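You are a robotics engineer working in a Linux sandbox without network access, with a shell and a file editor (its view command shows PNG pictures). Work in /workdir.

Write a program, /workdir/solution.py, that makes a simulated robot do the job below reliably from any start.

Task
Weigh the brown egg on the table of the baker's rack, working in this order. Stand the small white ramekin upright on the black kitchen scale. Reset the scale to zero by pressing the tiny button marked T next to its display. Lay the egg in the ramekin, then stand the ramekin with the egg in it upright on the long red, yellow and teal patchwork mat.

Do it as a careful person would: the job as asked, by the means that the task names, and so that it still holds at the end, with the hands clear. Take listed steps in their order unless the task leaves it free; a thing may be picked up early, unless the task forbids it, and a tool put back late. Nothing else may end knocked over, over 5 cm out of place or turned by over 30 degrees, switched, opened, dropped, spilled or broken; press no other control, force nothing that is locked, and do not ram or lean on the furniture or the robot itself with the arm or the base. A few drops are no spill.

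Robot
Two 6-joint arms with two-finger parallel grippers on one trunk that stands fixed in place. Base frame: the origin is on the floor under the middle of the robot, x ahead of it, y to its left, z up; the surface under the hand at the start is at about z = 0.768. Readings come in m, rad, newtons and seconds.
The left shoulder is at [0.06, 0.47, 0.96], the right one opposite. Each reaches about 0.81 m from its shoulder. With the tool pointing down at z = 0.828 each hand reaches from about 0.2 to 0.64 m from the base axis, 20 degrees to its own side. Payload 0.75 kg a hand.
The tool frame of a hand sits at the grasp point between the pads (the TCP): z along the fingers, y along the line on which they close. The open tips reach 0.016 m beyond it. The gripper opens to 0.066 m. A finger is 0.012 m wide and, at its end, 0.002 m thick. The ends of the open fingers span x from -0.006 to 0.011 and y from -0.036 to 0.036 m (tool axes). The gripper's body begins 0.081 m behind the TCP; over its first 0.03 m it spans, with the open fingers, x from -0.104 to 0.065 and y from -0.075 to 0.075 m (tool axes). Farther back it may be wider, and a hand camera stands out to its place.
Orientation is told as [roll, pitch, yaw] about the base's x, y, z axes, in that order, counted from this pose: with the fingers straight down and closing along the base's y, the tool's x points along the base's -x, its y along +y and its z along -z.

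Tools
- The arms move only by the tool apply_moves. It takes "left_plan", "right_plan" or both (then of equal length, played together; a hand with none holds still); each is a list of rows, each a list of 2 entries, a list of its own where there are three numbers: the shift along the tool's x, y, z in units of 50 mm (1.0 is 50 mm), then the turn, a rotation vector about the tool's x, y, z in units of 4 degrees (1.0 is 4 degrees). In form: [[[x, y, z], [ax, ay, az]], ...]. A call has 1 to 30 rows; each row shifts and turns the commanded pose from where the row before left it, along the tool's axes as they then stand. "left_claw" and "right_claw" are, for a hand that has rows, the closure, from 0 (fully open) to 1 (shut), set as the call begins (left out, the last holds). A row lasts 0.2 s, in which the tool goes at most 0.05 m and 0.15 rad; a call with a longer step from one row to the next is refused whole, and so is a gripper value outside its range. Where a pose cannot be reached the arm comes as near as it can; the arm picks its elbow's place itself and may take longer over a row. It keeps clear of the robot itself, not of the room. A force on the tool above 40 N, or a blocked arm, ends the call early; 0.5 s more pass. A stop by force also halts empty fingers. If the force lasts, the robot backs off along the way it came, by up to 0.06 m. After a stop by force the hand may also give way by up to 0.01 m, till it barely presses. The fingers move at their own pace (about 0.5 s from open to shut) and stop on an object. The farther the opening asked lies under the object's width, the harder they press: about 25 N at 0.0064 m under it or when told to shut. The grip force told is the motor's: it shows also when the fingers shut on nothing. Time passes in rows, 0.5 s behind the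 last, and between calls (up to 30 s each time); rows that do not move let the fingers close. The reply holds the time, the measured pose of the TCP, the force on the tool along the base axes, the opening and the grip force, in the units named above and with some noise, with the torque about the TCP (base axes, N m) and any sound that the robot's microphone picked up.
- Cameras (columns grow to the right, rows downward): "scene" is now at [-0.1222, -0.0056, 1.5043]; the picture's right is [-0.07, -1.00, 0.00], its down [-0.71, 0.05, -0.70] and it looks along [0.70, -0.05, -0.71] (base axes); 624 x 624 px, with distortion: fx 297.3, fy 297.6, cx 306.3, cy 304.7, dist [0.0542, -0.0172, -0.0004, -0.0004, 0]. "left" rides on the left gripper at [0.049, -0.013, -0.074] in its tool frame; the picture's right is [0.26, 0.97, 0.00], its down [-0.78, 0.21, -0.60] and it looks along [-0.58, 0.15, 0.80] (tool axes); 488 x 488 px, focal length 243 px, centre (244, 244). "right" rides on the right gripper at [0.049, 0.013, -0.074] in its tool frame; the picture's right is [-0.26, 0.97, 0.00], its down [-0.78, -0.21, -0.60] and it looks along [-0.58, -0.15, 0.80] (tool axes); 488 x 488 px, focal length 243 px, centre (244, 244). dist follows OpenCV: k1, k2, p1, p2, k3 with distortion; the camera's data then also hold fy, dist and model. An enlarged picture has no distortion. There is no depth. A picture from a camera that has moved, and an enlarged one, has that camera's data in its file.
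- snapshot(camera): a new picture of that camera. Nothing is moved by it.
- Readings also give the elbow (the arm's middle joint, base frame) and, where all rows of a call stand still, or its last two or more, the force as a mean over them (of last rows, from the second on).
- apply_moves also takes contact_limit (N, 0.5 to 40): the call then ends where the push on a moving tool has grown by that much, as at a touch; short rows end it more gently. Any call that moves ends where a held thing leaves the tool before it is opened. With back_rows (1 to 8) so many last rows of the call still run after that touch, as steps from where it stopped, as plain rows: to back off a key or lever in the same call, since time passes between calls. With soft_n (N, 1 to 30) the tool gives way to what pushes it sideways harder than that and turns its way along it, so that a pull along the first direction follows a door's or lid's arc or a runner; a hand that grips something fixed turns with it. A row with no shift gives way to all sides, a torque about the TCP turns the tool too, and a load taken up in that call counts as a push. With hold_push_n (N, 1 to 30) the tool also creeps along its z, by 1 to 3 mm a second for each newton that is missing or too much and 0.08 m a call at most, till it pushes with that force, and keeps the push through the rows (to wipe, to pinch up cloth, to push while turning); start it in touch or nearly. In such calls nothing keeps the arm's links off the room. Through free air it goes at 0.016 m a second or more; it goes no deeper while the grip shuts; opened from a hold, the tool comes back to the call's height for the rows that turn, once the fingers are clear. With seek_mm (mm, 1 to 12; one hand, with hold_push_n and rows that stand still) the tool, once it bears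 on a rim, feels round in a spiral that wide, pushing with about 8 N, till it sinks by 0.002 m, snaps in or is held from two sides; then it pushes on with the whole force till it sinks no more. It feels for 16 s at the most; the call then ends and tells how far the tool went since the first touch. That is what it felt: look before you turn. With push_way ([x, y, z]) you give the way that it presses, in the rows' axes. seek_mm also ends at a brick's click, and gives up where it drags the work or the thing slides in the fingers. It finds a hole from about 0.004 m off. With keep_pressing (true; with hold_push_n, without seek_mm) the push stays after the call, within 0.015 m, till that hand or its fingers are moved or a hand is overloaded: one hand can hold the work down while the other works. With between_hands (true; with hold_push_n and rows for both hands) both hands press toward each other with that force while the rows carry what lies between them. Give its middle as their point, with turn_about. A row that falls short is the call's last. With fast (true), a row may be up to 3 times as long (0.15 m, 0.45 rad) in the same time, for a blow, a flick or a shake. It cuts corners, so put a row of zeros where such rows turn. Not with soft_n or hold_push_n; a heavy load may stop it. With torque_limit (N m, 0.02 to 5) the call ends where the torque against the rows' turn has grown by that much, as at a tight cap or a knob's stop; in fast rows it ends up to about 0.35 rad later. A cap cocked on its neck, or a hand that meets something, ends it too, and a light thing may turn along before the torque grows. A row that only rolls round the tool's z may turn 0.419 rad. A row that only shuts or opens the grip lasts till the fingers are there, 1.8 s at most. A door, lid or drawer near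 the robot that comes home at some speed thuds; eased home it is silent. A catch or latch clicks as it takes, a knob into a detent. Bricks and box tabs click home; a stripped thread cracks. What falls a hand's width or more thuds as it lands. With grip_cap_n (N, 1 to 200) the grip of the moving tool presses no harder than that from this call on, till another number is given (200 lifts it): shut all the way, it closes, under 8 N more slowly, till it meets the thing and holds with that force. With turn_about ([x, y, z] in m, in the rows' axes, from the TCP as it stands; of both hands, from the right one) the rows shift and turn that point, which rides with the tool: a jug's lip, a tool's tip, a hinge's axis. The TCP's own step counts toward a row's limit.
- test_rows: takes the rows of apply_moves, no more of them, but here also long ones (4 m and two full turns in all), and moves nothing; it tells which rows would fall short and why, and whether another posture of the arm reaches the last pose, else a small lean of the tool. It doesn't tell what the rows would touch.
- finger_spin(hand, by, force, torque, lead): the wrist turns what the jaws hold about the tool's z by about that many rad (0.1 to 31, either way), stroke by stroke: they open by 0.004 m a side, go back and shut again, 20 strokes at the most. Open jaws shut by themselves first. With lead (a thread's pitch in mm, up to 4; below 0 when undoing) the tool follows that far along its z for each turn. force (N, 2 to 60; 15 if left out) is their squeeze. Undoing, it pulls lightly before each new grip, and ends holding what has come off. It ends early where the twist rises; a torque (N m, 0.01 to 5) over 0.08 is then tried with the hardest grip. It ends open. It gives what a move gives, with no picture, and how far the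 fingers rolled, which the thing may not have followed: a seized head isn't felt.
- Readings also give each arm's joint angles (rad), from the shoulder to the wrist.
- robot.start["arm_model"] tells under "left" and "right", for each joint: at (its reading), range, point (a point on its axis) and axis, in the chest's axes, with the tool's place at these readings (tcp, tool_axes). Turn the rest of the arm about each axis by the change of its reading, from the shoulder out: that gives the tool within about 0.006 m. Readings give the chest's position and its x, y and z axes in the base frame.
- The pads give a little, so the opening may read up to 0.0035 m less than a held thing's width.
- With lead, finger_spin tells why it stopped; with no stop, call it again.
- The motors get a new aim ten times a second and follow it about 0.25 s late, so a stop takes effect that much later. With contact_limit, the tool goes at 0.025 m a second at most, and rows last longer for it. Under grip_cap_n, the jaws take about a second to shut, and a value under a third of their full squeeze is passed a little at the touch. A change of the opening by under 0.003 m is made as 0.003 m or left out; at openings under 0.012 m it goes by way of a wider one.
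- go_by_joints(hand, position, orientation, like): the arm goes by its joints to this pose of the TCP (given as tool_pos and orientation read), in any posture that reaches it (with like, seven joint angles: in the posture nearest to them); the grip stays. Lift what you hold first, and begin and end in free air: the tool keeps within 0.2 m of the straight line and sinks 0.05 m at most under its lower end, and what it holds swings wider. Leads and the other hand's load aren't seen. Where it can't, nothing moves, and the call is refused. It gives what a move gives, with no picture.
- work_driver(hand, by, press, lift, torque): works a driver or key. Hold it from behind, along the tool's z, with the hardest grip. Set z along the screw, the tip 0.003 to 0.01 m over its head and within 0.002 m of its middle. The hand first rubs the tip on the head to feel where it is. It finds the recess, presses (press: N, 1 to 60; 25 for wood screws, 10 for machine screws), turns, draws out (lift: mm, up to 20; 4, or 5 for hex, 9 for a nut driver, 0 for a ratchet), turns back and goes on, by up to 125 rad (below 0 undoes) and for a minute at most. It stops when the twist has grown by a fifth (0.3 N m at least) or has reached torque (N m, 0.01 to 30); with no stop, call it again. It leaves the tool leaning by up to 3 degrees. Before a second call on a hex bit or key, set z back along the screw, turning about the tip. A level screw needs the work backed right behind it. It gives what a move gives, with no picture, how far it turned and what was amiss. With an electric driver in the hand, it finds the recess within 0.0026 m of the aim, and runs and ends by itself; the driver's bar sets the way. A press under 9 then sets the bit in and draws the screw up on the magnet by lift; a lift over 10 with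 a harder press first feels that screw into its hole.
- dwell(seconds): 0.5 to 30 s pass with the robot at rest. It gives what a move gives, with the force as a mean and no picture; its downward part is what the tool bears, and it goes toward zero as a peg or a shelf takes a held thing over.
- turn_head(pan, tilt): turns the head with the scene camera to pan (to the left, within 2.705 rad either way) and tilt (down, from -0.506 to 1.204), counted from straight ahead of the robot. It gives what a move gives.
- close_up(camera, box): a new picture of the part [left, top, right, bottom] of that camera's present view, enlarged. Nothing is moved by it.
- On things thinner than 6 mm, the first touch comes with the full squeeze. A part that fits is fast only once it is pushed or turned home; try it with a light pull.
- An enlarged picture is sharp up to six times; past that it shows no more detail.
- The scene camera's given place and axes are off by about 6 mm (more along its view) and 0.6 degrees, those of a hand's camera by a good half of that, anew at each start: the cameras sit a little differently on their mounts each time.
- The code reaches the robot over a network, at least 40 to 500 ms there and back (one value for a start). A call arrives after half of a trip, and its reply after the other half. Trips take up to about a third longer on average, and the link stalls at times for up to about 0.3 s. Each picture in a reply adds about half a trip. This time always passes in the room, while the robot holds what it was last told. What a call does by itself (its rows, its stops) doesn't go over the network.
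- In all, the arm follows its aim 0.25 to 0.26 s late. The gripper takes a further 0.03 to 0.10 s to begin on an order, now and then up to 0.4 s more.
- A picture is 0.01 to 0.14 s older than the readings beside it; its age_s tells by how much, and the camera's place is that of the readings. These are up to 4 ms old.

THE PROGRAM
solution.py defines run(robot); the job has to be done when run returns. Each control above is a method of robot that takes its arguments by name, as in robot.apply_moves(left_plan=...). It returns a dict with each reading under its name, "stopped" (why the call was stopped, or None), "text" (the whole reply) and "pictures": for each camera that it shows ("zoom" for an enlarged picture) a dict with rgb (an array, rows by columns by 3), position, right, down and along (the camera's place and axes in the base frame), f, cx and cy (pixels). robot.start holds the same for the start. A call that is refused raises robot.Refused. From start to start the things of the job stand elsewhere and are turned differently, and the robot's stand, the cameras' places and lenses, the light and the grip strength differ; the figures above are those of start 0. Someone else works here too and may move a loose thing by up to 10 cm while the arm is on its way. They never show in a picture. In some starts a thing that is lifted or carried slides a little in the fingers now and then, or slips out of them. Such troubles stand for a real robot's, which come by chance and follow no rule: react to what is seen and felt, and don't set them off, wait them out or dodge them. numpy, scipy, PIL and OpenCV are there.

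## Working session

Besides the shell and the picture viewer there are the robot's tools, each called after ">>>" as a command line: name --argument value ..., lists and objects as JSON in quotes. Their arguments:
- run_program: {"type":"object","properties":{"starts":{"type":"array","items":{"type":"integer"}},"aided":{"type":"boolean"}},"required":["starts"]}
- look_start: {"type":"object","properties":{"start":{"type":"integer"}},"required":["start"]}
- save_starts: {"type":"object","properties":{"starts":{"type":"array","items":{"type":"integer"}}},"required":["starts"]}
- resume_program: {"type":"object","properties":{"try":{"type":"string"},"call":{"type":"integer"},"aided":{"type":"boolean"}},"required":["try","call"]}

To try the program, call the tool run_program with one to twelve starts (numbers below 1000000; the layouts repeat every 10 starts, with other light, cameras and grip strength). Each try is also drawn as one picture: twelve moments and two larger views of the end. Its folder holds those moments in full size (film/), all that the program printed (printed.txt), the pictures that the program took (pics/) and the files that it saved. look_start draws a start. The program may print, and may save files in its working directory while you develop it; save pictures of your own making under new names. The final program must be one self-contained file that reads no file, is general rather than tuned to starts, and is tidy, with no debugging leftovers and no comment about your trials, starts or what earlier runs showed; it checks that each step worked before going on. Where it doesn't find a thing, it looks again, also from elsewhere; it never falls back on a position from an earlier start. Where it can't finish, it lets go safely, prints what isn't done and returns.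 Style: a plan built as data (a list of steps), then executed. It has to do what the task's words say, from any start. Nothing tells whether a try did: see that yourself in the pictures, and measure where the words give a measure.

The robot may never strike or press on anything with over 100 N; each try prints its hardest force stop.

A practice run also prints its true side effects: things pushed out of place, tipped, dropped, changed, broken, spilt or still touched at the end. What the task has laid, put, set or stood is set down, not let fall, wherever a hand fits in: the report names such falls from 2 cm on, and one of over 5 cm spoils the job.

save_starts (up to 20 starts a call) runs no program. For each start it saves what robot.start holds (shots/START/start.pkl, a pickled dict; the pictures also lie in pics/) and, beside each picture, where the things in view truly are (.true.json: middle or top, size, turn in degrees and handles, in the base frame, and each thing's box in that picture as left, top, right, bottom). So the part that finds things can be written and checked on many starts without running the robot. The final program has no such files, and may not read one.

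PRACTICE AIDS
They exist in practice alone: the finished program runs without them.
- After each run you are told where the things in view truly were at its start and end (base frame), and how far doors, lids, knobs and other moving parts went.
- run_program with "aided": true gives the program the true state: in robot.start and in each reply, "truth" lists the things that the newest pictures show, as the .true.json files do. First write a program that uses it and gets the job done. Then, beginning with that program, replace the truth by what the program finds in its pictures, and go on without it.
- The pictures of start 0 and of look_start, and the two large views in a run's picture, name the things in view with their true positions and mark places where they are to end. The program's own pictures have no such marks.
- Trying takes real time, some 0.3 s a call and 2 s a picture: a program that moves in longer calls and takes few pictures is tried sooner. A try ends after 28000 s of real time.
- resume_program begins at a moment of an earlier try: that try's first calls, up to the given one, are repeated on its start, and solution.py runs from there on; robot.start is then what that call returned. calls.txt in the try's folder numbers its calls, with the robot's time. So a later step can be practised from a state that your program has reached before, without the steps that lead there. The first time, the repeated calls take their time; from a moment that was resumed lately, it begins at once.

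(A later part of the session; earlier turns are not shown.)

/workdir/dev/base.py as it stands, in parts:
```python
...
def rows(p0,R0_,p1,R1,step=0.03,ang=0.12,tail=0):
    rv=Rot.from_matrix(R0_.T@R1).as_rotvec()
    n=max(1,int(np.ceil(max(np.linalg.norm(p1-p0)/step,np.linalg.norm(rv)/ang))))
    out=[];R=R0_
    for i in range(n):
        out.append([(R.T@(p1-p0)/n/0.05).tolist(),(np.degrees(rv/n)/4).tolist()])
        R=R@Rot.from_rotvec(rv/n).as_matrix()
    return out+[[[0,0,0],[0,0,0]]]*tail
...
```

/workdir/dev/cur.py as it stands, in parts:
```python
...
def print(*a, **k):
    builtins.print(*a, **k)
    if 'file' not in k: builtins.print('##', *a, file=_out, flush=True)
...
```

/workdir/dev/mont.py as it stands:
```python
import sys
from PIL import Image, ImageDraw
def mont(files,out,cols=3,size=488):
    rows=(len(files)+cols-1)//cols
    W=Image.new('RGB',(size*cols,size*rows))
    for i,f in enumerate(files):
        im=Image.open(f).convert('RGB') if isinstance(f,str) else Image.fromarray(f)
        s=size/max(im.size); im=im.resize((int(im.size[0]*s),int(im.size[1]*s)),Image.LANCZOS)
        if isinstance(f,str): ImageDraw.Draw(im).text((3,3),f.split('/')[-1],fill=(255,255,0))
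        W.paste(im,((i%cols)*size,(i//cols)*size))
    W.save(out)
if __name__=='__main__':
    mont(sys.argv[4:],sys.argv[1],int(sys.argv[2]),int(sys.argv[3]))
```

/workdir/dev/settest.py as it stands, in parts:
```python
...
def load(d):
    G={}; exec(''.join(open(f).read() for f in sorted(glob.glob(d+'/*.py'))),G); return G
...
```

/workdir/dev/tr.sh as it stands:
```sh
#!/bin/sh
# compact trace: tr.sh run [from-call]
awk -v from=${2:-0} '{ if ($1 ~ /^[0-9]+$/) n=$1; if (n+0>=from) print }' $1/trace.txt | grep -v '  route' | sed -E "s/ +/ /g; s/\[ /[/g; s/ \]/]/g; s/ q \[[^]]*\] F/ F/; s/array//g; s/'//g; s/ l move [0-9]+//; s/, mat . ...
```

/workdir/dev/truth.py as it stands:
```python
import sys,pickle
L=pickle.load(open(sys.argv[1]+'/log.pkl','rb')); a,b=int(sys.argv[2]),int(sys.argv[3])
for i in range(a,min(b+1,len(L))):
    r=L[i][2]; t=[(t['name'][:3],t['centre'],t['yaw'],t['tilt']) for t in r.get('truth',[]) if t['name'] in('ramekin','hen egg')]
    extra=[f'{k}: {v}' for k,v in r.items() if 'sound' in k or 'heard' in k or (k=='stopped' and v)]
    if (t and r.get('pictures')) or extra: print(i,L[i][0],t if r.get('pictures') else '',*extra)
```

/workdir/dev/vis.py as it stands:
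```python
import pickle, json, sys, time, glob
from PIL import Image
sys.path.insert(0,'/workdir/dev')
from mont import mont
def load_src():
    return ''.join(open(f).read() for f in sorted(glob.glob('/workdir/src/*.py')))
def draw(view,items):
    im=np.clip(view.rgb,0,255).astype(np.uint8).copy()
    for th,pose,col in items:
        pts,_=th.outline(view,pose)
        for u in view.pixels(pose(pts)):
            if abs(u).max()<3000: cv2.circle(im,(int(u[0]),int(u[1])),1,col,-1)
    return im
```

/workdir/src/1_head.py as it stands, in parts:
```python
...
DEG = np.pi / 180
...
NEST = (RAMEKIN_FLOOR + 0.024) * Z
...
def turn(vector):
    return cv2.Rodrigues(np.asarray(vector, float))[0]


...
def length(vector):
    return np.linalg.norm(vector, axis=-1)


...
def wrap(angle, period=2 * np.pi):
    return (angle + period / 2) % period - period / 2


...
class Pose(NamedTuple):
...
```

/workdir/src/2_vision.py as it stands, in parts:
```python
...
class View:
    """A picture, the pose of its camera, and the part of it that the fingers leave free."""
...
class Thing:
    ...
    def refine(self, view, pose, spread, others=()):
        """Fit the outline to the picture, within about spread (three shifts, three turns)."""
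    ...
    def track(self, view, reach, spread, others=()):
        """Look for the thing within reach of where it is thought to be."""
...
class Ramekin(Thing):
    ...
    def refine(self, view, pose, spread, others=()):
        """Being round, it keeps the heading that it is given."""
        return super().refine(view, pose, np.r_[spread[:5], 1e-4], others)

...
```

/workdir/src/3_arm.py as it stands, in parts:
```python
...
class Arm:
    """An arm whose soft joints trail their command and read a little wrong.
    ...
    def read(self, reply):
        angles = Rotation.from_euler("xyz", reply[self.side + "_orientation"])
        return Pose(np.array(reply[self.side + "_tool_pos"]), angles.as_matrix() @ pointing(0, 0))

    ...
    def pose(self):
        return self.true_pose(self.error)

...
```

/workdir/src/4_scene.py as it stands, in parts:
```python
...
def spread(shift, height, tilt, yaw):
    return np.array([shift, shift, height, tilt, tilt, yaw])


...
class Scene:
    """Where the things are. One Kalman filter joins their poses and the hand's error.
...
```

```bash
cd /workdir; dev/tr.sh runs/014_start46 74 190 | grep -v -e '250. 330' -e filled; python3 dev/truth.py runs/014_start46 78 151 | awk '{k=$0; sub(/^[0-9]+ [a-z_]+/,"",k); if (k!=p) print; p=k}'
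```

```text
74 look 0.1s [egg [484.5 146.7 831.1] y157 t31, ramekin [485.3 145.9 788.] y29 t0] e [-0.3 0.1 0.1 1.1 -1.2 -1.1] [-9.9 -9.8 -0.7] (([2.8, -0.4, 11.]), np.float64(-4.4))
75 [488.9 145.3 841.5] miss [-0.6 -0.3 1.2] F [-16.2, 10.7, -3.6] w 0.0477
76 [488.9 145.3 871.5] miss [0.3 0.2 -1.8] F [22.2, -15.0, 1.8] w 0.0477
80 survey 0.2s [scale [379.3 150.4 787.9] y0 t0, ramekin [485.3 145.9 788.] y29 t0, egg [485.3 145.9 820.] y157 t31
81 zero? False
## Next: stand the ramekin with the egg on the mat
 choose 1.1s az -7 tilt 35 q [-0.81, 0.79, 1.43, 0.74, 0.57, -1.25]
82 [445.6 118.8 893.3] miss [-1.3 -1.1 -2.6] F [8.8, -11.9, -1.7] w 0.0655
83 look 0.1s [ramekin [484.4 145.8 788.] y29 t0] e [-0.2 0.2 0.1 0.8 -1. -1.] [-9. -9.8 -0.8] 
 choose 1.1s az -7 tilt 35 q [-0.81, 0.78, 1.44, 0.75, 0.57, -1.26]
84 [475.9 114.7 860.3] miss [0.2 -0.3 0.5] F [4.6, -4.5, -2.3] w 0.03
85 look 0.0s [ramekin [483.5 145.5 788.] y29 t0] e [-0.2 0.2 0.1 -0.2 -1. -1.4] [-8. -9.6 1.9] 
86 [475. 114.3 843.3] miss [0.7 -0.9 0.7] F [3.5, -2.2, -1.1] w 0.015
87 [475. 114.3 843.3] miss [-0.3 -0.7 2.] F [2.3, -2.6, -2.6] w 0.015
88 [475. 114.3 843.3] miss [-0.7 1. -1.4] F [3.9, -2.6, -3.4] w 0.015
89 [475. 114.3 843.3] miss [-0.7 0.3 -0.4] F [5.1, -5.1, -1.2] w 0.015
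90 [475. 114.3 828.3] miss [1.1 -2.3 5.7] F [6.7, -7.7, 1.6] w 0.0148
91 grip (0, 200) 0.0099 20.9
92 [476. 112.5 847.9] miss [-0.1 0.4 -0.2] F [-1.0, 1.5, -3.5] w 0.0099
93 look 0.0s [ramekin [484.6 141.9 801.8] y29 t1] e [-0.2 0.2 0.1 -0.2 -1. -1.4] [-8. -9.6 1.9] (([22.4, 30. , 39.6]), np.float64(30.9))
## Trouble: the left arm stopped: stopped in row 15 (left hand): the held thing left the tool; the commanded pose is now the measured one
95 grip (0, 200) 0.0 16.7
96 [390.8 -118.6 835.3] miss [-0.7 0.3 -2.2] F [4.2, -6.0, -1.9] w 0.015
97 [390.8 -118.6 865.3] miss [-0.2 2.3 -6.2] F [-4.1, 5.0, -3.1] w 0.015
103 survey 0.3s [scale [379.1 150. 787.9] y0 t0, ramekin [445.1 -85.7 775.] y0 t0, egg [445.1 -85.7 807.] y128 t31
## Next: stand the ramekin with the egg on the mat
 choose 1.1s az -65 tilt 35 q [-0.85, 1.17, 0.74, -0.27, 0.67, 0.48]
105 [459.2 -39.7 880.3] miss [-1.9 0.5 -2.1] F [-8.7, 10.2, -3.6] w 0.0657
106 look 0.2s [ramekin [445.6 -85.4 775.] y-0 t0] e [-0.2 0.3 0.2 0.9 -0.7 -0.8] [-9.1 -10.1 1.7] 
 choose 1.1s az -35 tilt 40 q [-1.07, 1.18, 0.76, 0.5, 0.63, -0.78]
107 [394.2 -88.3 876.7] miss [1.7 0.9 0.4] F [5.3, -9.8, -0.2] w 0.0657
108 look 0.1s [ramekin [445.4 -85.4 775.] y-0 t0] e [-0.2 0.3 0.2 0.3 -0.7 -0.9] [-8.5 -10.3 2.1] 
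 choose 1.1s az -65 tilt 35 q [-0.85, 1.17, 0.74, -0.28, 0.67, 0.47]
109 [459.4 -39.4 880.3] miss [1. 1.3 -1.7] F [-2.2, 3.3, -2.4] w 0.0657
110 look 0.2s [ramekin [445.4 -85.4 775.] y-0 t0] e [-0.2 0.3 0.2 0.9 -0.7 -0.7] [-8.6 -10.5 2.4] 
 choose 1.0s az -65 tilt 35 q [-0.84, 1.17, 0.74, -0.29, 0.66, 0.47]
111 [472.7 -68. 847.3] miss [-0.7 -0.4 0.6] F [4.8, -5.9, 0.2] w 0.016
112 look 0.2s [ramekin [445.5 -85.4 775.] y-0 t0] e [-0.3 0.3 0.1 1. -0.6 -0.7] [-9.1 -10.1 2.7] 
113 [472.7 -68. 830.3] miss [0.4 -0.2 1.9] F [-10.0, 11.8, -1.6] w 0.016
114 [472.7 -68. 830.3] miss [0.7 -1.2 1.9] F [3.6, -3.3, 0.3] w 0.016
115 [472.7 -68. 830.3] miss [0.7 -1.3 0.7] F [0.9, -0.8, -0.5] w 0.016
116 [472.7 -68. 830.3] miss [1.4 -0. -0.] F [-0.8, 1.6, -1.6] w 0.016
117 [472.7 -68. 830.3] miss [1.1 0.1 -0.] F [0.0, 0.9, -2.3] w 0.016
118 [472.7 -68. 815.3] miss [3.1 -1.9 10.2] F [3.9, -5.3, 2.4] w 0.0158
119 grip (0, 200) 0.0 16.8
120 [476.9 -69.8 824.8] miss [0.5 0.6 1.3] F [3.2, -1.7, -2.2] w 0.015
121 [476.9 -69.8 854.8] miss [-1.6 0.2 -2.5] F [3.6, -3.6, -1.5] w 0.015
## Trouble: the ramekin isnt in the fingers
127 survey 0.2s [scale [379.1 149.9 788.] y0 t0, ramekin [445.5 -85.4 775.] y-0 t0, egg [445.5 -85.4 807.] y128 t31
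## Next: stand the ramekin with the egg on the mat
 choose 1.1s az -35 tilt 40 q [-1.07, 1.18, 0.76, 0.5, 0.62, -0.79]
129 [394.1 -88.3 876.7] miss [-1.3 0. -2.1] F [-1.3, 2.0, -1.6] w 0.0659
130 look 0.2s [ramekin [445.3 -85.9 775.] y0 t0] e [-0.2 0.3 0.2 0.4 -0.3 -1.] [-8.5 -8.9 2.9] 
 choose 1.1s az -35 tilt 40 q [-1.07, 1.18, 0.75, 0.51, 0.62, -0.78]
131 [422.8 -109.2 846.5] miss [1.4 0.1 2.5] F [-0.4, 1.8, 0.2] w 0.0158
132 look 0.2s [ramekin [445.4 -86.3 775.] y0 t0] e [-0.2 0.4 0.1 0.3 -0.5 -1.1] [-8.7 -7.6 2.9] 
133 [422.8 -109.5 829.5] miss [-1.4 -1.3 0.8] F [-8.6, 16.4, -0.7] w 0.0158
134 [422.8 -109.5 829.5] miss [0.6 -1.2 0.7] F [5.5, -11.3, -1.4] w 0.0158
135 [422.8 -109.5 829.5] miss [0.4 -0.6 -0.7] F [7.5, -16.5, -2.1] w 0.0158
136 [422.8 -109.5 829.5] miss [0.8 -0.1 0.] F [9.1, -15.7, -1.6] w 0.0158
137 [422.8 -109.5 814.5] miss [0.4 1.1 2.2] F [-0.4, -1.0, -0.4] w 0.0158
138 grip (0, 200) 0.0097 20.5
139 [423.5 -108.4 831.] miss [-0.8 1.2 -4.1] F [4.6, -6.0, -3.9] w 0.0095
140 [423.5 -108.4 831.] miss [-0.9 1.8 -3.5] F [10.4, -19.9, -3.0] w 0.0095
141 look 0.0s [ramekin [444.4 -84.1 785.3] y0 t1] e [-0.2 0.4 0.1 0.3 -0.5 -1.1] [-8.7 -7.6 2.9] (([23.5, 29.9, 34.8]), np.float64(28.4))
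## Trouble: the left arm stopped: stopped in row 11 (left hand): the held thing left the tool; the commanded pose is now the measured one
143 grip (0, 200) 0.0 16.4
144 [391.1 -122.8 832.3] miss [-0.6 0.2 0.3] F [-12.1, 16.3, 1.0] w 0.015
145 [391.1 -122.8 862.3] miss [-0.8 1.2 -6.7] F [2.2, -2.2, -2.0] w 0.015
151 survey 0.2s [scale [379.1 150. 788.] y0 t0, ramekin [423.2 -118.7 775.] y-38 t0, egg [423.2 -118.7 807.] y90 t31
## All steps are done.
78 close_up [('ram', [0.49, 0.156, 0.805], 122.0, 0), ('hen', [0.489, 0.155, 0.821], 155.0, 34)]
93 snapshot [('ram', [0.491, 0.152, 0.819], 122.0, 0), ('hen', [0.49, 0.152, 0.835], 156.0, 34)]
94 apply_moves  stopped: stopped in row 15 (left hand): the held thing left the tool; the commanded pose is now the measured one
101 close_up [('ram', [0.452, -0.077, 0.793], 39.0, 0), ('hen', [0.452, -0.076, 0.809], 75.0, 35)]
125 close_up [('ram', [0.452, -0.081, 0.793], 42.0, 0), ('hen', [0.452, -0.08, 0.808], 79.0, 30)]
141 snapshot [('ram', [0.451, -0.08, 0.804], 43.0, 1), ('hen', [0.453, -0.078, 0.82], 95.0, 40)]
142 apply_moves  stopped: stopped in row 11 (left hand): the held thing left the tool; the commanded pose is now the measured one
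149 close_up [('ram', [0.431, -0.111, 0.793], -3.0, 0), ('hen', [0.432, -0.111, 0.808], 51.0, 37)]
```

```bash
cd /workdir; dev/tr.sh runs/014_start45 58 190 | grep -v -e '250. 330' -e filled; python3 dev/truth.py runs/014_start45 58 151 | awk '{k=$0; sub(/^[0-9]+ [a-z_]+/,"",k); if (k!=p) print; p=k}'
```

```text
58 look 0.1s [egg [447.7 161.1 857.5] y-35 t42, ramekin [451.7 159.1 788.] y-0 t0] e [0.1 0.1 -0. 0.1 1.1 1.4] [12.5 -1.5 -1.5] (([5.5, -0.8, 12.]), np.float64(-1.1))
59 [457.3 155.7 861.2] miss [-0. -0.2 -0.4] F [7.5, -6.2, -0.4] w 0.0418
60 look 0.1s [egg [452.7 158.1 848.7] y-35 t38, ramekin [452.3 159. 788.] y-0 t0] e [0.1 0.1 -0. 0.2 0.8 1.5] [12.1 -1.5 -1.7] (([5.2, -0.7, 12.6]), np.float64(-1.0))
61 [457.7 155.6 839.2] miss [-0.6 0.7 -0.2] F [-5.2, 4.0, -3.4] w 0.0418
62 look 0.1s [egg [451.2 159.2 827.8] y-33 t43, ramekin [453.4 158.3 788.] y0 t0] e [0.1 0.2 0.1 0.2 0.4 1.7] [11.6 -1.2 -0.] (([5.7, -0.7, 12.]), np.float64(-0.8))
63 [456.9 155.5 839.3] miss [0.4 0.3 0.3] F [6.1, -3.9, -0.4] w 0.0487
64 [456.9 155.5 869.3] miss [0.4 -0.2 0.6] F [5.6, -4.5, 0.0] w 0.0487
68 survey 0.7s [scale [339.7 159.2 788.] y0 t0, ramekin [450. 160.1 788.] y-0 t0, egg [450. 160.1 820.] y-33 t43
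69 zero? False
## Next: stand the ramekin with the egg on the mat
 choose 1.0s az -78 tilt 30 q [-0.48, 0.72, 1.52, -0.68, 0.66, 1.36]
70 [479.6 175. 857.5] miss [-0.2 1. 1.9] F [-12.7, 6.4, 0.1] w 0.0657
71 look 0.1s [ramekin [452. 158.6 788.] y-0 t0] e [0.1 0.2 0.2 0.5 0.8 1.7] [10.7 -1.1 -0.2] 
 choose 1.0s az -78 tilt 30 q [-0.48, 0.73, 1.5, -0.68, 0.66, 1.35]
72 [482.6 168.6 860.9] miss [-0.2 -1.1 -1.9] F [-2.8, 0.1, -2.0] w 0.0344
73 look 0.1s [ramekin [460.7 153.8 787.8] y-0 t0] e [0.1 0.2 0.2 0.3 0.8 1.7] [10.7 -0.9 -0.3] 
74 [481.6 173.5 857.5] miss [1.7 0.2 0.2] F [0.1, -0.7, -1.4] w 0.066
75 look 0.1s [ramekin [458. 153.7 788.1] y-0 t0] e [0.1 0.2 0.2 0.3 0.7 1.8] [10.5 -0.9 -0.4] 
 choose 1.0s az -78 tilt 30 q [-0.48, 0.75, 1.46, -0.66, 0.67, 1.32]
76 [488.6 163.6 860.9] miss [-0.3 1.1 -2.1] F [1.7, -0.1, -2.0] w 0.0381
77 look 0.1s [ramekin [458.6 153.4 788.] y-0 t0] e [0.1 0.2 0.1 0.4 0.9 1.7] [10.1 -0.5 -0.7] 
78 [489.2 163.3 843.9] miss [0.9 0.8 0.1] F [5.2, -2.1, -1.9] w 0.0152
79 [489.2 163.3 843.9] miss [0.5 -0.3 0.] F [11.7, -4.7, -0.3] w 0.0152
80 [489.2 163.3 828.9] miss [1.9 -0.2 4.2] F [3.2, -2.6, -0.8] w 0.0152
81 grip (0, 200) 0.0093 20.5
82 [490.1 163.1 847.1] miss [-0.4 1. -1.5] F [-7.2, 4.2, -3.4] w 0.0065
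83 look 0.1s [ramekin [460.6 166.1 796.1] y-0 t6] e [0.1 0.2 0.1 0.4 0.9 1.7] [10.1 -0.5 -0.7] (([32.3, -27.5, 38.9]), np.float64(34.4))
## Trouble: the fingers have too little of the rim
84 grip (0, 200) 0.0065 20.6
85 [489.1 154.6 850.8] miss [-1. 0.1 -2.1] F [-0.9, 1.7, -3.1] w 0.0065
86 [488.1 154.7 834.8] miss [0.8 0. 0.4] F [0.5, 1.0, -2.6] w 0.0065
87 [490.8 155.1 835.1] miss [0.2 -1.1 1.1] F [3.7, -1.5, -1.8] w 0.0146
88 [490.8 155.1 865.1] miss [0.7 -0.6 1.] F [0.1, -0.8, -1.2] w 0.0146
93 survey 0.8s [scale [339.7 159.2 788.] y0 t0, ramekin [457.6 151. 788.] y-0 t0, egg [457.6 151. 820.] y-33 t43
## Next: stand the ramekin with the egg on the mat
 choose 1.1s az 11 tilt 30 q [-0.9, 0.81, 1.35, 0.64, 0.82, -1.53]
94 [433.3 113.5 896.5] miss [0.5 0.1 -2.8] F [4.3, -6.4, 1.0] w 0.0654
95 look 0.1s [ramekin [457.5 151.3 788.] y-0 t0] e [0.1 0.3 0.2 0.2 0.7 1.6] [10.4 -1.1 -1.] 
 choose 1.1s az 11 tilt 30 q [-0.9, 0.81, 1.35, 0.64, 0.82, -1.54]
96 [460.2 119.2 860.9] miss [-1.7 -0.8 -0.5] F [-5.2, 7.0, -3.5] w 0.0164
97 look 0.0s [ramekin [457.5 151.2 788.] y-0 t0] e [0.1 0.2 0.2 0.1 0.6 1.7] [10.5 -1. -0.8] 
98 [460.2 119.1 843.9] miss [0.1 0.4 0.7] F [-5.9, 6.7, -2.5] w 0.0164
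99 [460.2 119.1 828.9] miss [-0.1 -1.1 2.1] F [0.9, 1.0, -1.9] w 0.0161
100 grip (0, 200) 0.0065 21.2
101 [460. 118.1 845.1] miss [-0.2 0.1 -2.2] F [-2.5, 4.9, -5.1] w 0.0065
102 look 0.0s [ramekin [457.8 148. 799.3] y0 t0] e [0.1 0.2 0.2 0.1 0.6 1.7] [10.5 -1. -0.8] (([18.3, 29.2, 40.5]), np.float64(29.7))
103 [357.4 -115.8 833.5] miss [0.5 1.2 0.4] F [7.6, -14.7, -0.9] w 0.0065
104 look 0.1s [ramekin [386.9 -113.7 790.4] y-87 t0] e [0.1 0.2 0.2 0.1 0.6 1.7] [10.5 -1. -0.8] (([18.2, 29.4, 40.7]), np.float64(29.9))
105 [357.2 -115.6 827.8] miss [0.4 0.5 1.7] F [-9.1, 17.8, -2.7] w 0.0065
106 [357.2 -115.6 815.8] miss [1. -0.9 2.3] F [4.9, -7.2, 0.2] w 0.0065
107 [356.2 -117. 818.1] miss [0.5 0.2 -0.3] F [-0.7, 2.8, -0.9] w 0.0146
108 [356.2 -117. 848.1] miss [0.1 -0. -2.4] F [7.6, -14.7, -1.0] w 0.0146
113 survey 0.8s [scale [339.7 159.2 788.] y0 t0, ramekin [386. -117.9 775.] y0 t0, egg [386. -117.9 807.] y-33 t43
## All steps are done.
58 snapshot [('ram', [0.441, 0.16, 0.805], -40.0, 0), ('hen', [0.439, 0.162, 0.856], -32.0, 49)]
60 snapshot [('ram', [0.441, 0.16, 0.805], -40.0, 0), ('hen', [0.444, 0.159, 0.847], -32.0, 48)]
62 snapshot [('ram', [0.442, 0.16, 0.805], -39.0, 0), ('hen', [0.443, 0.16, 0.826], -32.0, 49)]
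66 close_up [('ram', [0.442, 0.16, 0.805], -39.0, 0), ('hen', [0.443, 0.16, 0.819], -34.0, 47)]
71 snapshot [('ram', [0.445, 0.158, 0.805], -39.0, 0), ('hen', [0.446, 0.158, 0.819], -34.0, 47)]
73 snapshot [('ram', [0.454, 0.154, 0.805], -40.0, 0), ('hen', [0.455, 0.154, 0.819], -36.0, 46)]
75 snapshot [('ram', [0.451, 0.154, 0.805], -38.0, 0), ('hen', [0.452, 0.153, 0.819], -33.0, 45)]
77 snapshot [('ram', [0.452, 0.153, 0.805], -39.0, 0), ('hen', [0.453, 0.153, 0.819], -34.0, 45)]
83 snapshot [('ram', [0.453, 0.165, 0.814], -57.0, 6), ('hen', [0.454, 0.163, 0.828], -48.0, 48)]
91 close_up [('ram', [0.45, 0.151, 0.805], -56.0, 0), ('hen', [0.451, 0.15, 0.819], -53.0, 44)]
102 snapshot [('ram', [0.45, 0.147, 0.817], -56.0, 0), ('hen', [0.451, 0.147, 0.831], -52.0, 45)]
104 snapshot [('ram', [0.378, -0.112, 0.809], -144.0, 0), ('hen', [0.378, -0.113, 0.822], -140.0, 44)]
111 close_up [('ram', [0.378, -0.113, 0.793], -143.0, 0), ('hen', [0.378, -0.114, 0.806], -139.0, 44)]
```

```bash
cd /workdir; for r in runs/01[234]_start*; do echo $r $(grep -A400 'egg on the mat' $r/trace.txt | grep -B1 -A3 'grip (0, 200) 0.00[1-9]' | sed -E 's/ +/ /g' | grep -oE 'miss \[[^]]*\]|grip.*|float64\([0-9.]*' | tr '\n' ' ' | cut -c1-330); done
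cat > solution.py <<'E'
import pickle
def run(robot):
    L=pickle.load(open('/workdir/runs/014_start46/log.pkl','rb'))
    n,k,_=L[94]; print(len(k['left_plan']))
    r=getattr(robot,n)(**k); print(r['stopped'],r['left_gripper_width'],r['left_tool_pos'])
    for i in range(3):
        r=robot.apply_moves(left_plan=[[[0,0,0],[0,0,0]]]*20); print(r['stopped'],r['left_gripper_width'])
E
```

```text
runs/012_start4 miss [0.6 0.2 1.8] grip (0, 200) 0.0097 30.1 miss [-0.8 0.4 -0.4] float64(29.9
runs/012_start6
runs/012_start9
runs/013_start41 miss [ 0.8 -1.4 2. ] grip (0, 200) 0.0096 29.4 miss [ 1.2 0.2 -0.2] float64(28.7
runs/013_start43 miss [0.3 0.4 0.8] grip (0, 200) 0.0094 32.6 miss [-0.3 0.5 -1. ] float64(27.3
runs/013_start45
runs/013_start46
runs/013_start49 miss [ 0.3 -0.2 1.8] grip (0, 200) 0.009 32.6 miss [-0. 0.2 0.7] float64(29.8
runs/014_start42 miss [ 0.7 -0.7 2.5] grip (0, 200) 0.0083 20.6 miss [-0.7 1.2 -0. ] float64(29.5
runs/014_start45 miss [ 1.9 -0.2 4.2] grip (0, 200) 0.0093 20.5 miss [-0.4 1. -1.5] float64(34.4 grip (0, 200) 0.0065 20.6 miss [-1. 0.1 -2.1] miss [0.8 0. 0.4] miss [-0.1 -1.1 2.1] grip (0, 200) 0.0065 21.2 miss [-0.2 0.1 -2.2] float64(29.7
runs/014_start46 miss [ 1.1 -2.3 5.7] grip (0, 200) 0.0099 20.9 miss [-0.1 0.4 -0.2] float64(30.9 miss [0.4 1.1 2.2] grip (0, 200) 0.0097 20.5 miss [-0.8 1.2 -4.1] miss [-0.9 1.8 -3.5] float64(28.4
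runs/014_start47 miss [ 1. -0.3 1.3] grip (0, 200) 0.0093 32.4 miss [-0.9 -0.1 -1.2] float64(27.6
runs/014_start48
```

>>> resume_program --try "runs/014_start46" --call 93

```text
start 46: the program ran to its end; ended at 216 s after 4 calls; force stops 0; side effects: none; picture: runs/015_start46/film.png
truly, at the start (base frame, m): ramekin middle [0.38, 0.01, 0.787], turned 90.0 degrees; kitchen scale pan top [0.488, 0.16, 0.788], turned -90.0 degrees; kitchen scale tare button middle [0.384, 0.105, 0.789], slid to -0.0 (shut 0.0, open 0.002); hen egg middle [0.653, 0.009, 0.791], turned -153.0 degrees; quilted table mat middle [0.431, -0.283, 0.773], its own corners [[0.502, -0.524, 0.773], [0.501, -0.048, 0.773], [0.363, -0.042, 0.773], [0.364, -0.519, 0.773]], 100% lying open; kitchen scale middle [0.47, 0.16, 0.779], turned -90.0 degrees; bread box door middle [0.564, -0.265, 0.882], turned to -0.0 degrees (shut 0.0, open 92.0); blue canning jar middle [0.615, -0.3, 1.181], turned 90.0 degrees
truly, at the end (base frame, m): ramekin middle [0.444, -0.079, 0.793], turned 46.0 degrees; kitchen scale pan top [0.488, 0.16, 0.788], turned -90.0 degrees; kitchen scale tare button middle [0.384, 0.105, 0.789], slid to -0.0 (shut 0.0, open 0.002); hen egg middle [0.444, -0.078, 0.808], turned 89.0 degrees; quilted table mat middle [0.431, -0.283, 0.773], its own corners [[0.502, -0.524, 0.773], [0.501, -0.048, 0.773], [0.363, -0.042, 0.773], [0.364, -0.519, 0.773]], 100% lying open; bread box door middle [0.564, -0.265, 0.882], turned to -0.0 degrees (shut 0.0, open 92.0); kitchen scale middle [0.47, 0.16, 0.779], turned -90.0 degrees; bread box middle [0.689, -0.265, 0.884], turned -90.0 degrees; blue canning jar middle [0.615, -0.3, 1.181], turned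 90.0 degrees
truly, parts that move: kitchen scale tare button slides from 0 (shut) to 2 (open) mm: -0 at the start, -0 to 2 on the way, -0 at the end; bread box door turns from 0 (shut) to 92 (open) degrees: -0 at the start, -0 to -0 on the way, -0 at the end
19
stopped in row 16 (left hand): the held thing left the tool; the commanded pose is now the measured one 0.0 [0.4, -0.109, 0.8344]
None 0.0
None 0.0
None 0.0
```

```bash
cd /workdir; cat > solution.py <<'E'
import pickle, numpy as np
def run(robot):
    L=pickle.load(open('/workdir/runs/014_start46/log.pkl','rb'))
    n,k,_=L[94]; rows=k['left_plan']
    def rep(tag,r):
        s=robot.snapshot(camera='left'); T={t['name']:t for t in s['truth']}; t=T['ramekin']
        d=(np.array(t['centre'])-r['left_tool_pos'])*1000
        print(tag,bool(r['stopped']),r['left_gripper_width'],r['left_finger_force'],'dz',round(d[2],1),'dr',round(np.hypot(*d[:2]),1),'tilt',t['tilt'],'z',t['centre'][2],'egg',T.get('hen egg',{}).get('tilt'))
    for i in range(3): rep('hold',robot.apply_moves(left_plan=[[[0,0,0],[0,0,0]]]*20))
    for i in range(0,len(rows),2): rep(i,robot.apply_moves(left_plan=rows[i:i+2]))
E
```

```text
(no output)
```

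>>> resume_program --try "runs/014_start46" --call 93 --aided true

```text
start 46: the program ran to its end; ended at 231 s after 26 calls; force stops 0; side effects: ramekin is still touched; picture: runs/016_start46/film.png
truly, at the start (base frame, m): ramekin middle [0.38, 0.01, 0.787], turned 90.0 degrees; kitchen scale pan top [0.488, 0.16, 0.788], turned -90.0 degrees; kitchen scale tare button middle [0.384, 0.105, 0.789], slid to -0.0 (shut 0.0, open 0.002); hen egg middle [0.653, 0.009, 0.791], turned -153.0 degrees; quilted table mat middle [0.431, -0.283, 0.773], its own corners [[0.502, -0.524, 0.773], [0.501, -0.048, 0.773], [0.363, -0.042, 0.773], [0.364, -0.519, 0.773]], 100% lying open; kitchen scale middle [0.47, 0.16, 0.779], turned -90.0 degrees; bread box door middle [0.564, -0.265, 0.882], turned to -0.0 degrees (shut 0.0, open 92.0); blue canning jar middle [0.615, -0.3, 1.181], turned 90.0 degrees
truly, at the end (base frame, m): ramekin middle [0.428, -0.107, 0.804], turned 56.0 degrees; kitchen scale tare button middle [0.384, 0.105, 0.789], slid to -0.0 (shut 0.0, open 0.002); hen egg middle [0.427, -0.107, 0.82], turned 90.0 degrees; quilted table mat middle [0.431, -0.283, 0.773], its own corners [[0.502, -0.524, 0.773], [0.501, -0.048, 0.773], [0.363, -0.042, 0.773], [0.364, -0.519, 0.773]], 100% lying open; bread box door middle [0.564, -0.265, 0.882], turned to -0.0 degrees (shut 0.0, open 92.0); kitchen scale middle [0.47, 0.16, 0.779], turned -90.0 degrees; bread box middle [0.689, -0.265, 0.884], turned -90.0 degrees; blue canning jar middle [0.615, -0.3, 1.181], turned 90.0 degrees
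truly, parts that move: kitchen scale tare button slides from 0 (shut) to 2 (open) mm: -0 at the start, -0 to -0 on the way, -0 at the end; bread box door turns from 0 (shut) to 92 (open) degrees: -0 at the start, -0 to -0 on the way, -0 at the end
hold False 0.0099 21.0 dz -28.1 dr 25.8 tilt 0 z 0.82 egg 34
hold False 0.0097 20.6 dz -28.6 dr 26.1 tilt 0 z 0.82 egg 34
hold False 0.0097 20.8 dz -28.2 dr 25.1 tilt 0 z 0.821 egg 34
0 False 0.0097 21.2 dz -27.8 dr 24.6 tilt 1 z 0.817 egg 34
2 False 0.0097 20.6 dz -28.7 dr 25.3 tilt 0 z 0.813 egg 34
4 False 0.0097 21.0 dz -27.7 dr 25.6 tilt 1 z 0.817 egg 34
6 False 0.0097 20.9 dz -28.2 dr 26.3 tilt 1 z 0.81 egg 35
8 False 0.0097 21.2 dz -28.9 dr 26.6 tilt 1 z 0.807 egg 35
10 False 0.0097 21.1 dz -29.0 dr 28.0 tilt 1 z 0.805 egg 35
12 False 0.0097 21.2 dz -28.6 dr 29.2 tilt 1 z 0.804 egg 35
14 False 0.0097 21.3 dz -28.5 dr 29.2 tilt 2 z 0.804 egg 35
16 False 0.0097 21.3 dz -28.7 dr 29.4 tilt 2 z 0.804 egg 35
18 False 0.0097 21.2 dz -29.3 dr 30.1 tilt 2 z 0.804 egg 35
```

```bash
cd /workdir; cat > solution.py <<'E'
import pickle, numpy as np
def run(robot):
    L=pickle.load(open('/workdir/runs/014_start46/log.pkl','rb'))
    n,k,_=L[94]; rows=k['left_plan']
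    from scipy.spatial.transform import Rotation as R
    back=[]
    for s,a in rows[::-1]:
        r=R.from_rotvec(np.radians(4)*np.array(a)); back.append([(-r.inv().apply(s)).tolist(),(-np.array(a)).tolist()])
    def rep(tag,r):
        s=robot.snapshot(camera='left'); T={t['name']:t for t in s['truth']}; t=T['ramekin']
        d=(np.array(t['centre'])-r['left_tool_pos'])*1000
        print(tag,r['stopped'],r['left_gripper_width'],r['left_finger_force'],'dz',round(d[2],1),'dr',round(np.hypot(*d[:2]),1),'tilt',t['tilt'],'z',t['centre'][2],'egg',T.get('hen egg',{}).get('tilt'))
        return r['stopped']
    for i in range(3): rep('hold',robot.apply_moves(left_plan=[[[0,0,0],[0,0,0]]]*20))
    for i in range(3):
        if rep('there',robot.apply_moves(left_plan=rows)) or rep('back',robot.apply_moves(left_plan=back)): break
E
```

```text
(no output)
```

>>> resume_program --try "runs/014_start46" --call 93 --aided true

```text
start 46: the program ran to its end; ended at 224 s after 10 calls; force stops 0; side effects: none; picture: runs/017_start46/film.png
truly, at the start (base frame, m): ramekin middle [0.38, 0.01, 0.787], turned 90.0 degrees; kitchen scale pan top [0.488, 0.16, 0.788], turned -90.0 degrees; kitchen scale tare button middle [0.384, 0.105, 0.789], slid to -0.0 (shut 0.0, open 0.002); hen egg middle [0.653, 0.009, 0.791], turned -153.0 degrees; quilted table mat middle [0.431, -0.283, 0.773], its own corners [[0.502, -0.524, 0.773], [0.501, -0.048, 0.773], [0.363, -0.042, 0.773], [0.364, -0.519, 0.773]], 100% lying open; kitchen scale middle [0.47, 0.16, 0.779], turned -90.0 degrees; bread box door middle [0.564, -0.265, 0.882], turned to -0.0 degrees (shut 0.0, open 92.0); blue canning jar middle [0.615, -0.3, 1.181], turned 90.0 degrees
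truly, at the end (base frame, m): ramekin middle [0.521, 0.027, 0.787], turned 72.0 degrees; kitchen scale pan top [0.49, 0.172, 0.788], turned -89.0 degrees; kitchen scale tare button middle [0.387, 0.115, 0.789], slid to -0.0 (shut 0.0, open 0.002); hen egg middle [0.515, 0.026, 0.806], turned 111.0 degrees; quilted table mat middle [0.431, -0.283, 0.773], its own corners [[0.502, -0.524, 0.773], [0.501, -0.048, 0.773], [0.363, -0.043, 0.773], [0.364, -0.519, 0.773]], 100% lying open; kitchen scale middle [0.472, 0.172, 0.779], turned -89.0 degrees; bread box door middle [0.564, -0.265, 0.882], turned to -0.0 degrees (shut 0.0, open 92.0); blue canning jar middle [0.615, -0.3, 1.181], turned 90.0 degrees; bread box middle [0.689, -0.265, 0.884], turned -90.0 degrees
truly, parts that move: kitchen scale tare button slides from 0 (shut) to 2 (open) mm: -0 at the start, -0 to -0 on the way, -0 at the end; bread box door turns from 0 (shut) to 92 (open) degrees: -0 at the start, -0 to -0 on the way, -0 at the end
hold None 0.0099 21.0 dz -28.2 dr 25.8 tilt 0 z 0.82 egg 34
hold None 0.0097 20.6 dz -28.7 dr 26.1 tilt 0 z 0.82 egg 34
hold None 0.0097 20.9 dz -28.2 dr 25.0 tilt 0 z 0.821 egg 34
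there None 0.0097 21.4 dz -29.1 dr 29.7 tilt 1 z 0.805 egg 35
back stopped in row 17 (left hand): the held thing left the tool; the commanded pose is now the measured one 0.0 16.6 dz -42.3 dr 88.7 tilt 0 z 0.787 egg 81
```

```bash
cd /workdir; cat > t.py <<'E'
exec(open('/workdir/dev/vis.py').read()); exec(load_src())
np.set_printoptions(suppress=True,linewidth=200,precision=2)
ims=[]
for run in sys.argv[1:]:
    L=pickle.load(open(run+'/log.pkl','rb'))
    class R: start=L[0][2]
    sc=Scene(R,Arm(R,'left')); done=set()
    for i,(n,k,r) in enumerate(L):
        if n!='close_up' or k['camera']!='scene': continue
        z=624/(k['box'][2]-k['box'][0]); T={t['name']:t for t in r.get('truth',[])}
        if z<5 or 'ramekin' not in T or 'hen egg' not in T or length(np.array(T['ramekin']['centre'])-T['hen egg']['centre'])>.025: continue
        key=str(T['hen egg']['centre'])
        if key in done: continue
        done.add(key); v=View(r['pictures']['zoom'],sc.head_gains); ram,egg=sc.ramekin,sc.egg
        c=np.array(T['ramekin']['centre'])-.0175*Z; ram.pose=Pose(c); s=ram.track(v,.035,spread(.03,.001,.001,.001))
        if not s: print('noram'); continue
        ram.pose=s.pose; t0=time.process_time()
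        res=[egg.refine(v,Pose(ram.pose(NEST),turn(y*DEG*Z)@turn(-42*DEG*Y)),spread(.002,.002,.15,.15),[ram]) for y in range(0,360,30)]
        res+=[egg.refine(v,Pose(ram.pose(NEST),turn(y*DEG*Z)@turn(42*DEG*Y)),spread(.002,.002,.15,.15),[ram]) for y in range(0,360,30)]
        res.sort(key=lambda s:-s.support)
        print(run[5:],i,'truth',T['hen egg']['yaw'],T['hen egg']['tilt'],[(round(wrap(s.pose.yaw/DEG-T['hen egg']['yaw'],180)),round(np.arcsin(s.pose.R[2,0])/DEG),round(float(s.support),2)) for s in res[:5]],round(time.process_time()-t0,1))
E
(python3 t.py runs/012_start4 runs/013_start4{1,3,5,9} > /tmp/o1 & python3 t.py runs/014_start4{2,5,6,7,8} > /tmp/o2; wait); cat /tmp/o1 /tmp/o2
```

```text
012_start4 83 truth 177.0 60 [(2, -50, 0.86), (8, -42, 0.85), (-21, -69, 0.82), (-1, -54, 0.82), (-76, -73, 0.78)] 0.3
012_start4 105 truth 112.0 49 [(-18, -45, 0.84), (-38, -51, 0.83), (23, 14, 0.82), (-45, -50, 0.8), (2, -34, 0.8)] 0.3
013_start41 67 truth -18.0 52 [(-13, -36, 0.97), (78, 38, 0.96), (81, 40, 0.96), (79, 39, 0.96), (-13, -37, 0.96)] 0.3
013_start41 89 truth 7.0 53 [(-62, -53, 0.94), (-64, -56, 0.91), (-55, -49, 0.91), (-56, -49, 0.91), (15, 44, 0.89)] 0.3
013_start43 82 truth -11.0 51 [(78, 37, 0.97), (78, 37, 0.97), (-16, -34, 0.97), (-15, -34, 0.97), (80, 38, 0.97)] 0.3
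noram
013_start45 65 truth -18.0 51 [(-9, -36, 0.98), (81, 41, 0.98), (-11, -37, 0.98), (80, 40, 0.98), (82, 42, 0.98)] 0.4
013_start49 83 truth -37.0 59 [(0, -41, 0.99), (-1, -42, 0.98), (0, -41, 0.98), (-83, 26, 0.98), (-82, 26, 0.98)] 0.4
013_start49 104 truth -3.0 58 [(-34, 54, 0.98), (-33, 53, 0.98), (-36, -58, 0.98), (19, 39, 0.98), (17, -39, 0.98)] 0.5
014_start42 65 truth -11.0 51 [(-15, -35, 0.97), (70, 41, 0.97), (-15, -35, 0.97), (71, 41, 0.97), (69, 41, 0.97)] 0.3
014_start42 87 truth 25.0 52 [(5, -37, 0.97), (-82, -42, 0.97), (5, -37, 0.96), (-85, -43, 0.96), (7, 39, 0.96)] 0.3
014_start45 68 truth -34.0 47 [(-9, -34, 0.96), (-76, 31, 0.96), (-75, 31, 0.96), (-74, 31, 0.95), (-8, -34, 0.95)] 0.3
014_start45 93 truth -53.0 44 [(-8, -31, 0.94), (-5, -31, 0.94), (-53, 19, 0.94), (-11, -31, 0.94), (-53, 19, 0.93)] 0.3
014_start45 113 truth -139.0 44 [(9, -39, 0.84), (35, -53, 0.82), (6, -37, 0.81), (43, -53, 0.8), (-17, 16, 0.79)] 0.3
014_start46 80 truth 155.0 34 [(-90, -44, 0.99), (-88, -45, 0.97), (89, -43, 0.97), (-2, 32, 0.96), (-89, -45, 0.96)] 0.3
014_start46 103 truth 75.0 35 [(-2, 27, 0.92), (2, 29, 0.92), (-24, -4, 0.87), (1, 32, 0.84), (15, 38, 0.77)] 0.3
014_start46 127 truth 79.0 30 [(-3, 24, 0.94), (1, 26, 0.94), (-8, 14, 0.85), (12, 36, 0.8), (14, 33, 0.73)] 0.3
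014_start46 151 truth 51.0 37 [(10, 37, 0.84), (5, 35, 0.84), (11, 37, 0.84), (8, 31, 0.75), (26, 42, 0.74)] 0.3
014_start47 65 truth -25.0 48 [(-82, 29, 0.97), (-81, 30, 0.97), (-7, -35, 0.97), (-80, 30, 0.96), (-81, 30, 0.96)] 0.3
014_start47 85 truth -105.0 45 [(5, -35, 0.81), (23, -41, 0.81), (19, -39, 0.81), (-26, 15, 0.8), (24, -43, 0.8)] 0.3
014_start48 73 truth -12.0 51 [(72, 37, 0.97), (-13, -36, 0.97), (-13, -35, 0.97), (73, 37, 0.97), (74, 38, 0.96)] 0.4
014_start48 95 truth 13.0 51 [(11, 39, 0.98), (13, 41, 0.97), (-56, -50, 0.97), (8, -39, 0.97), (9, -38, 0.97)] 0.4
```

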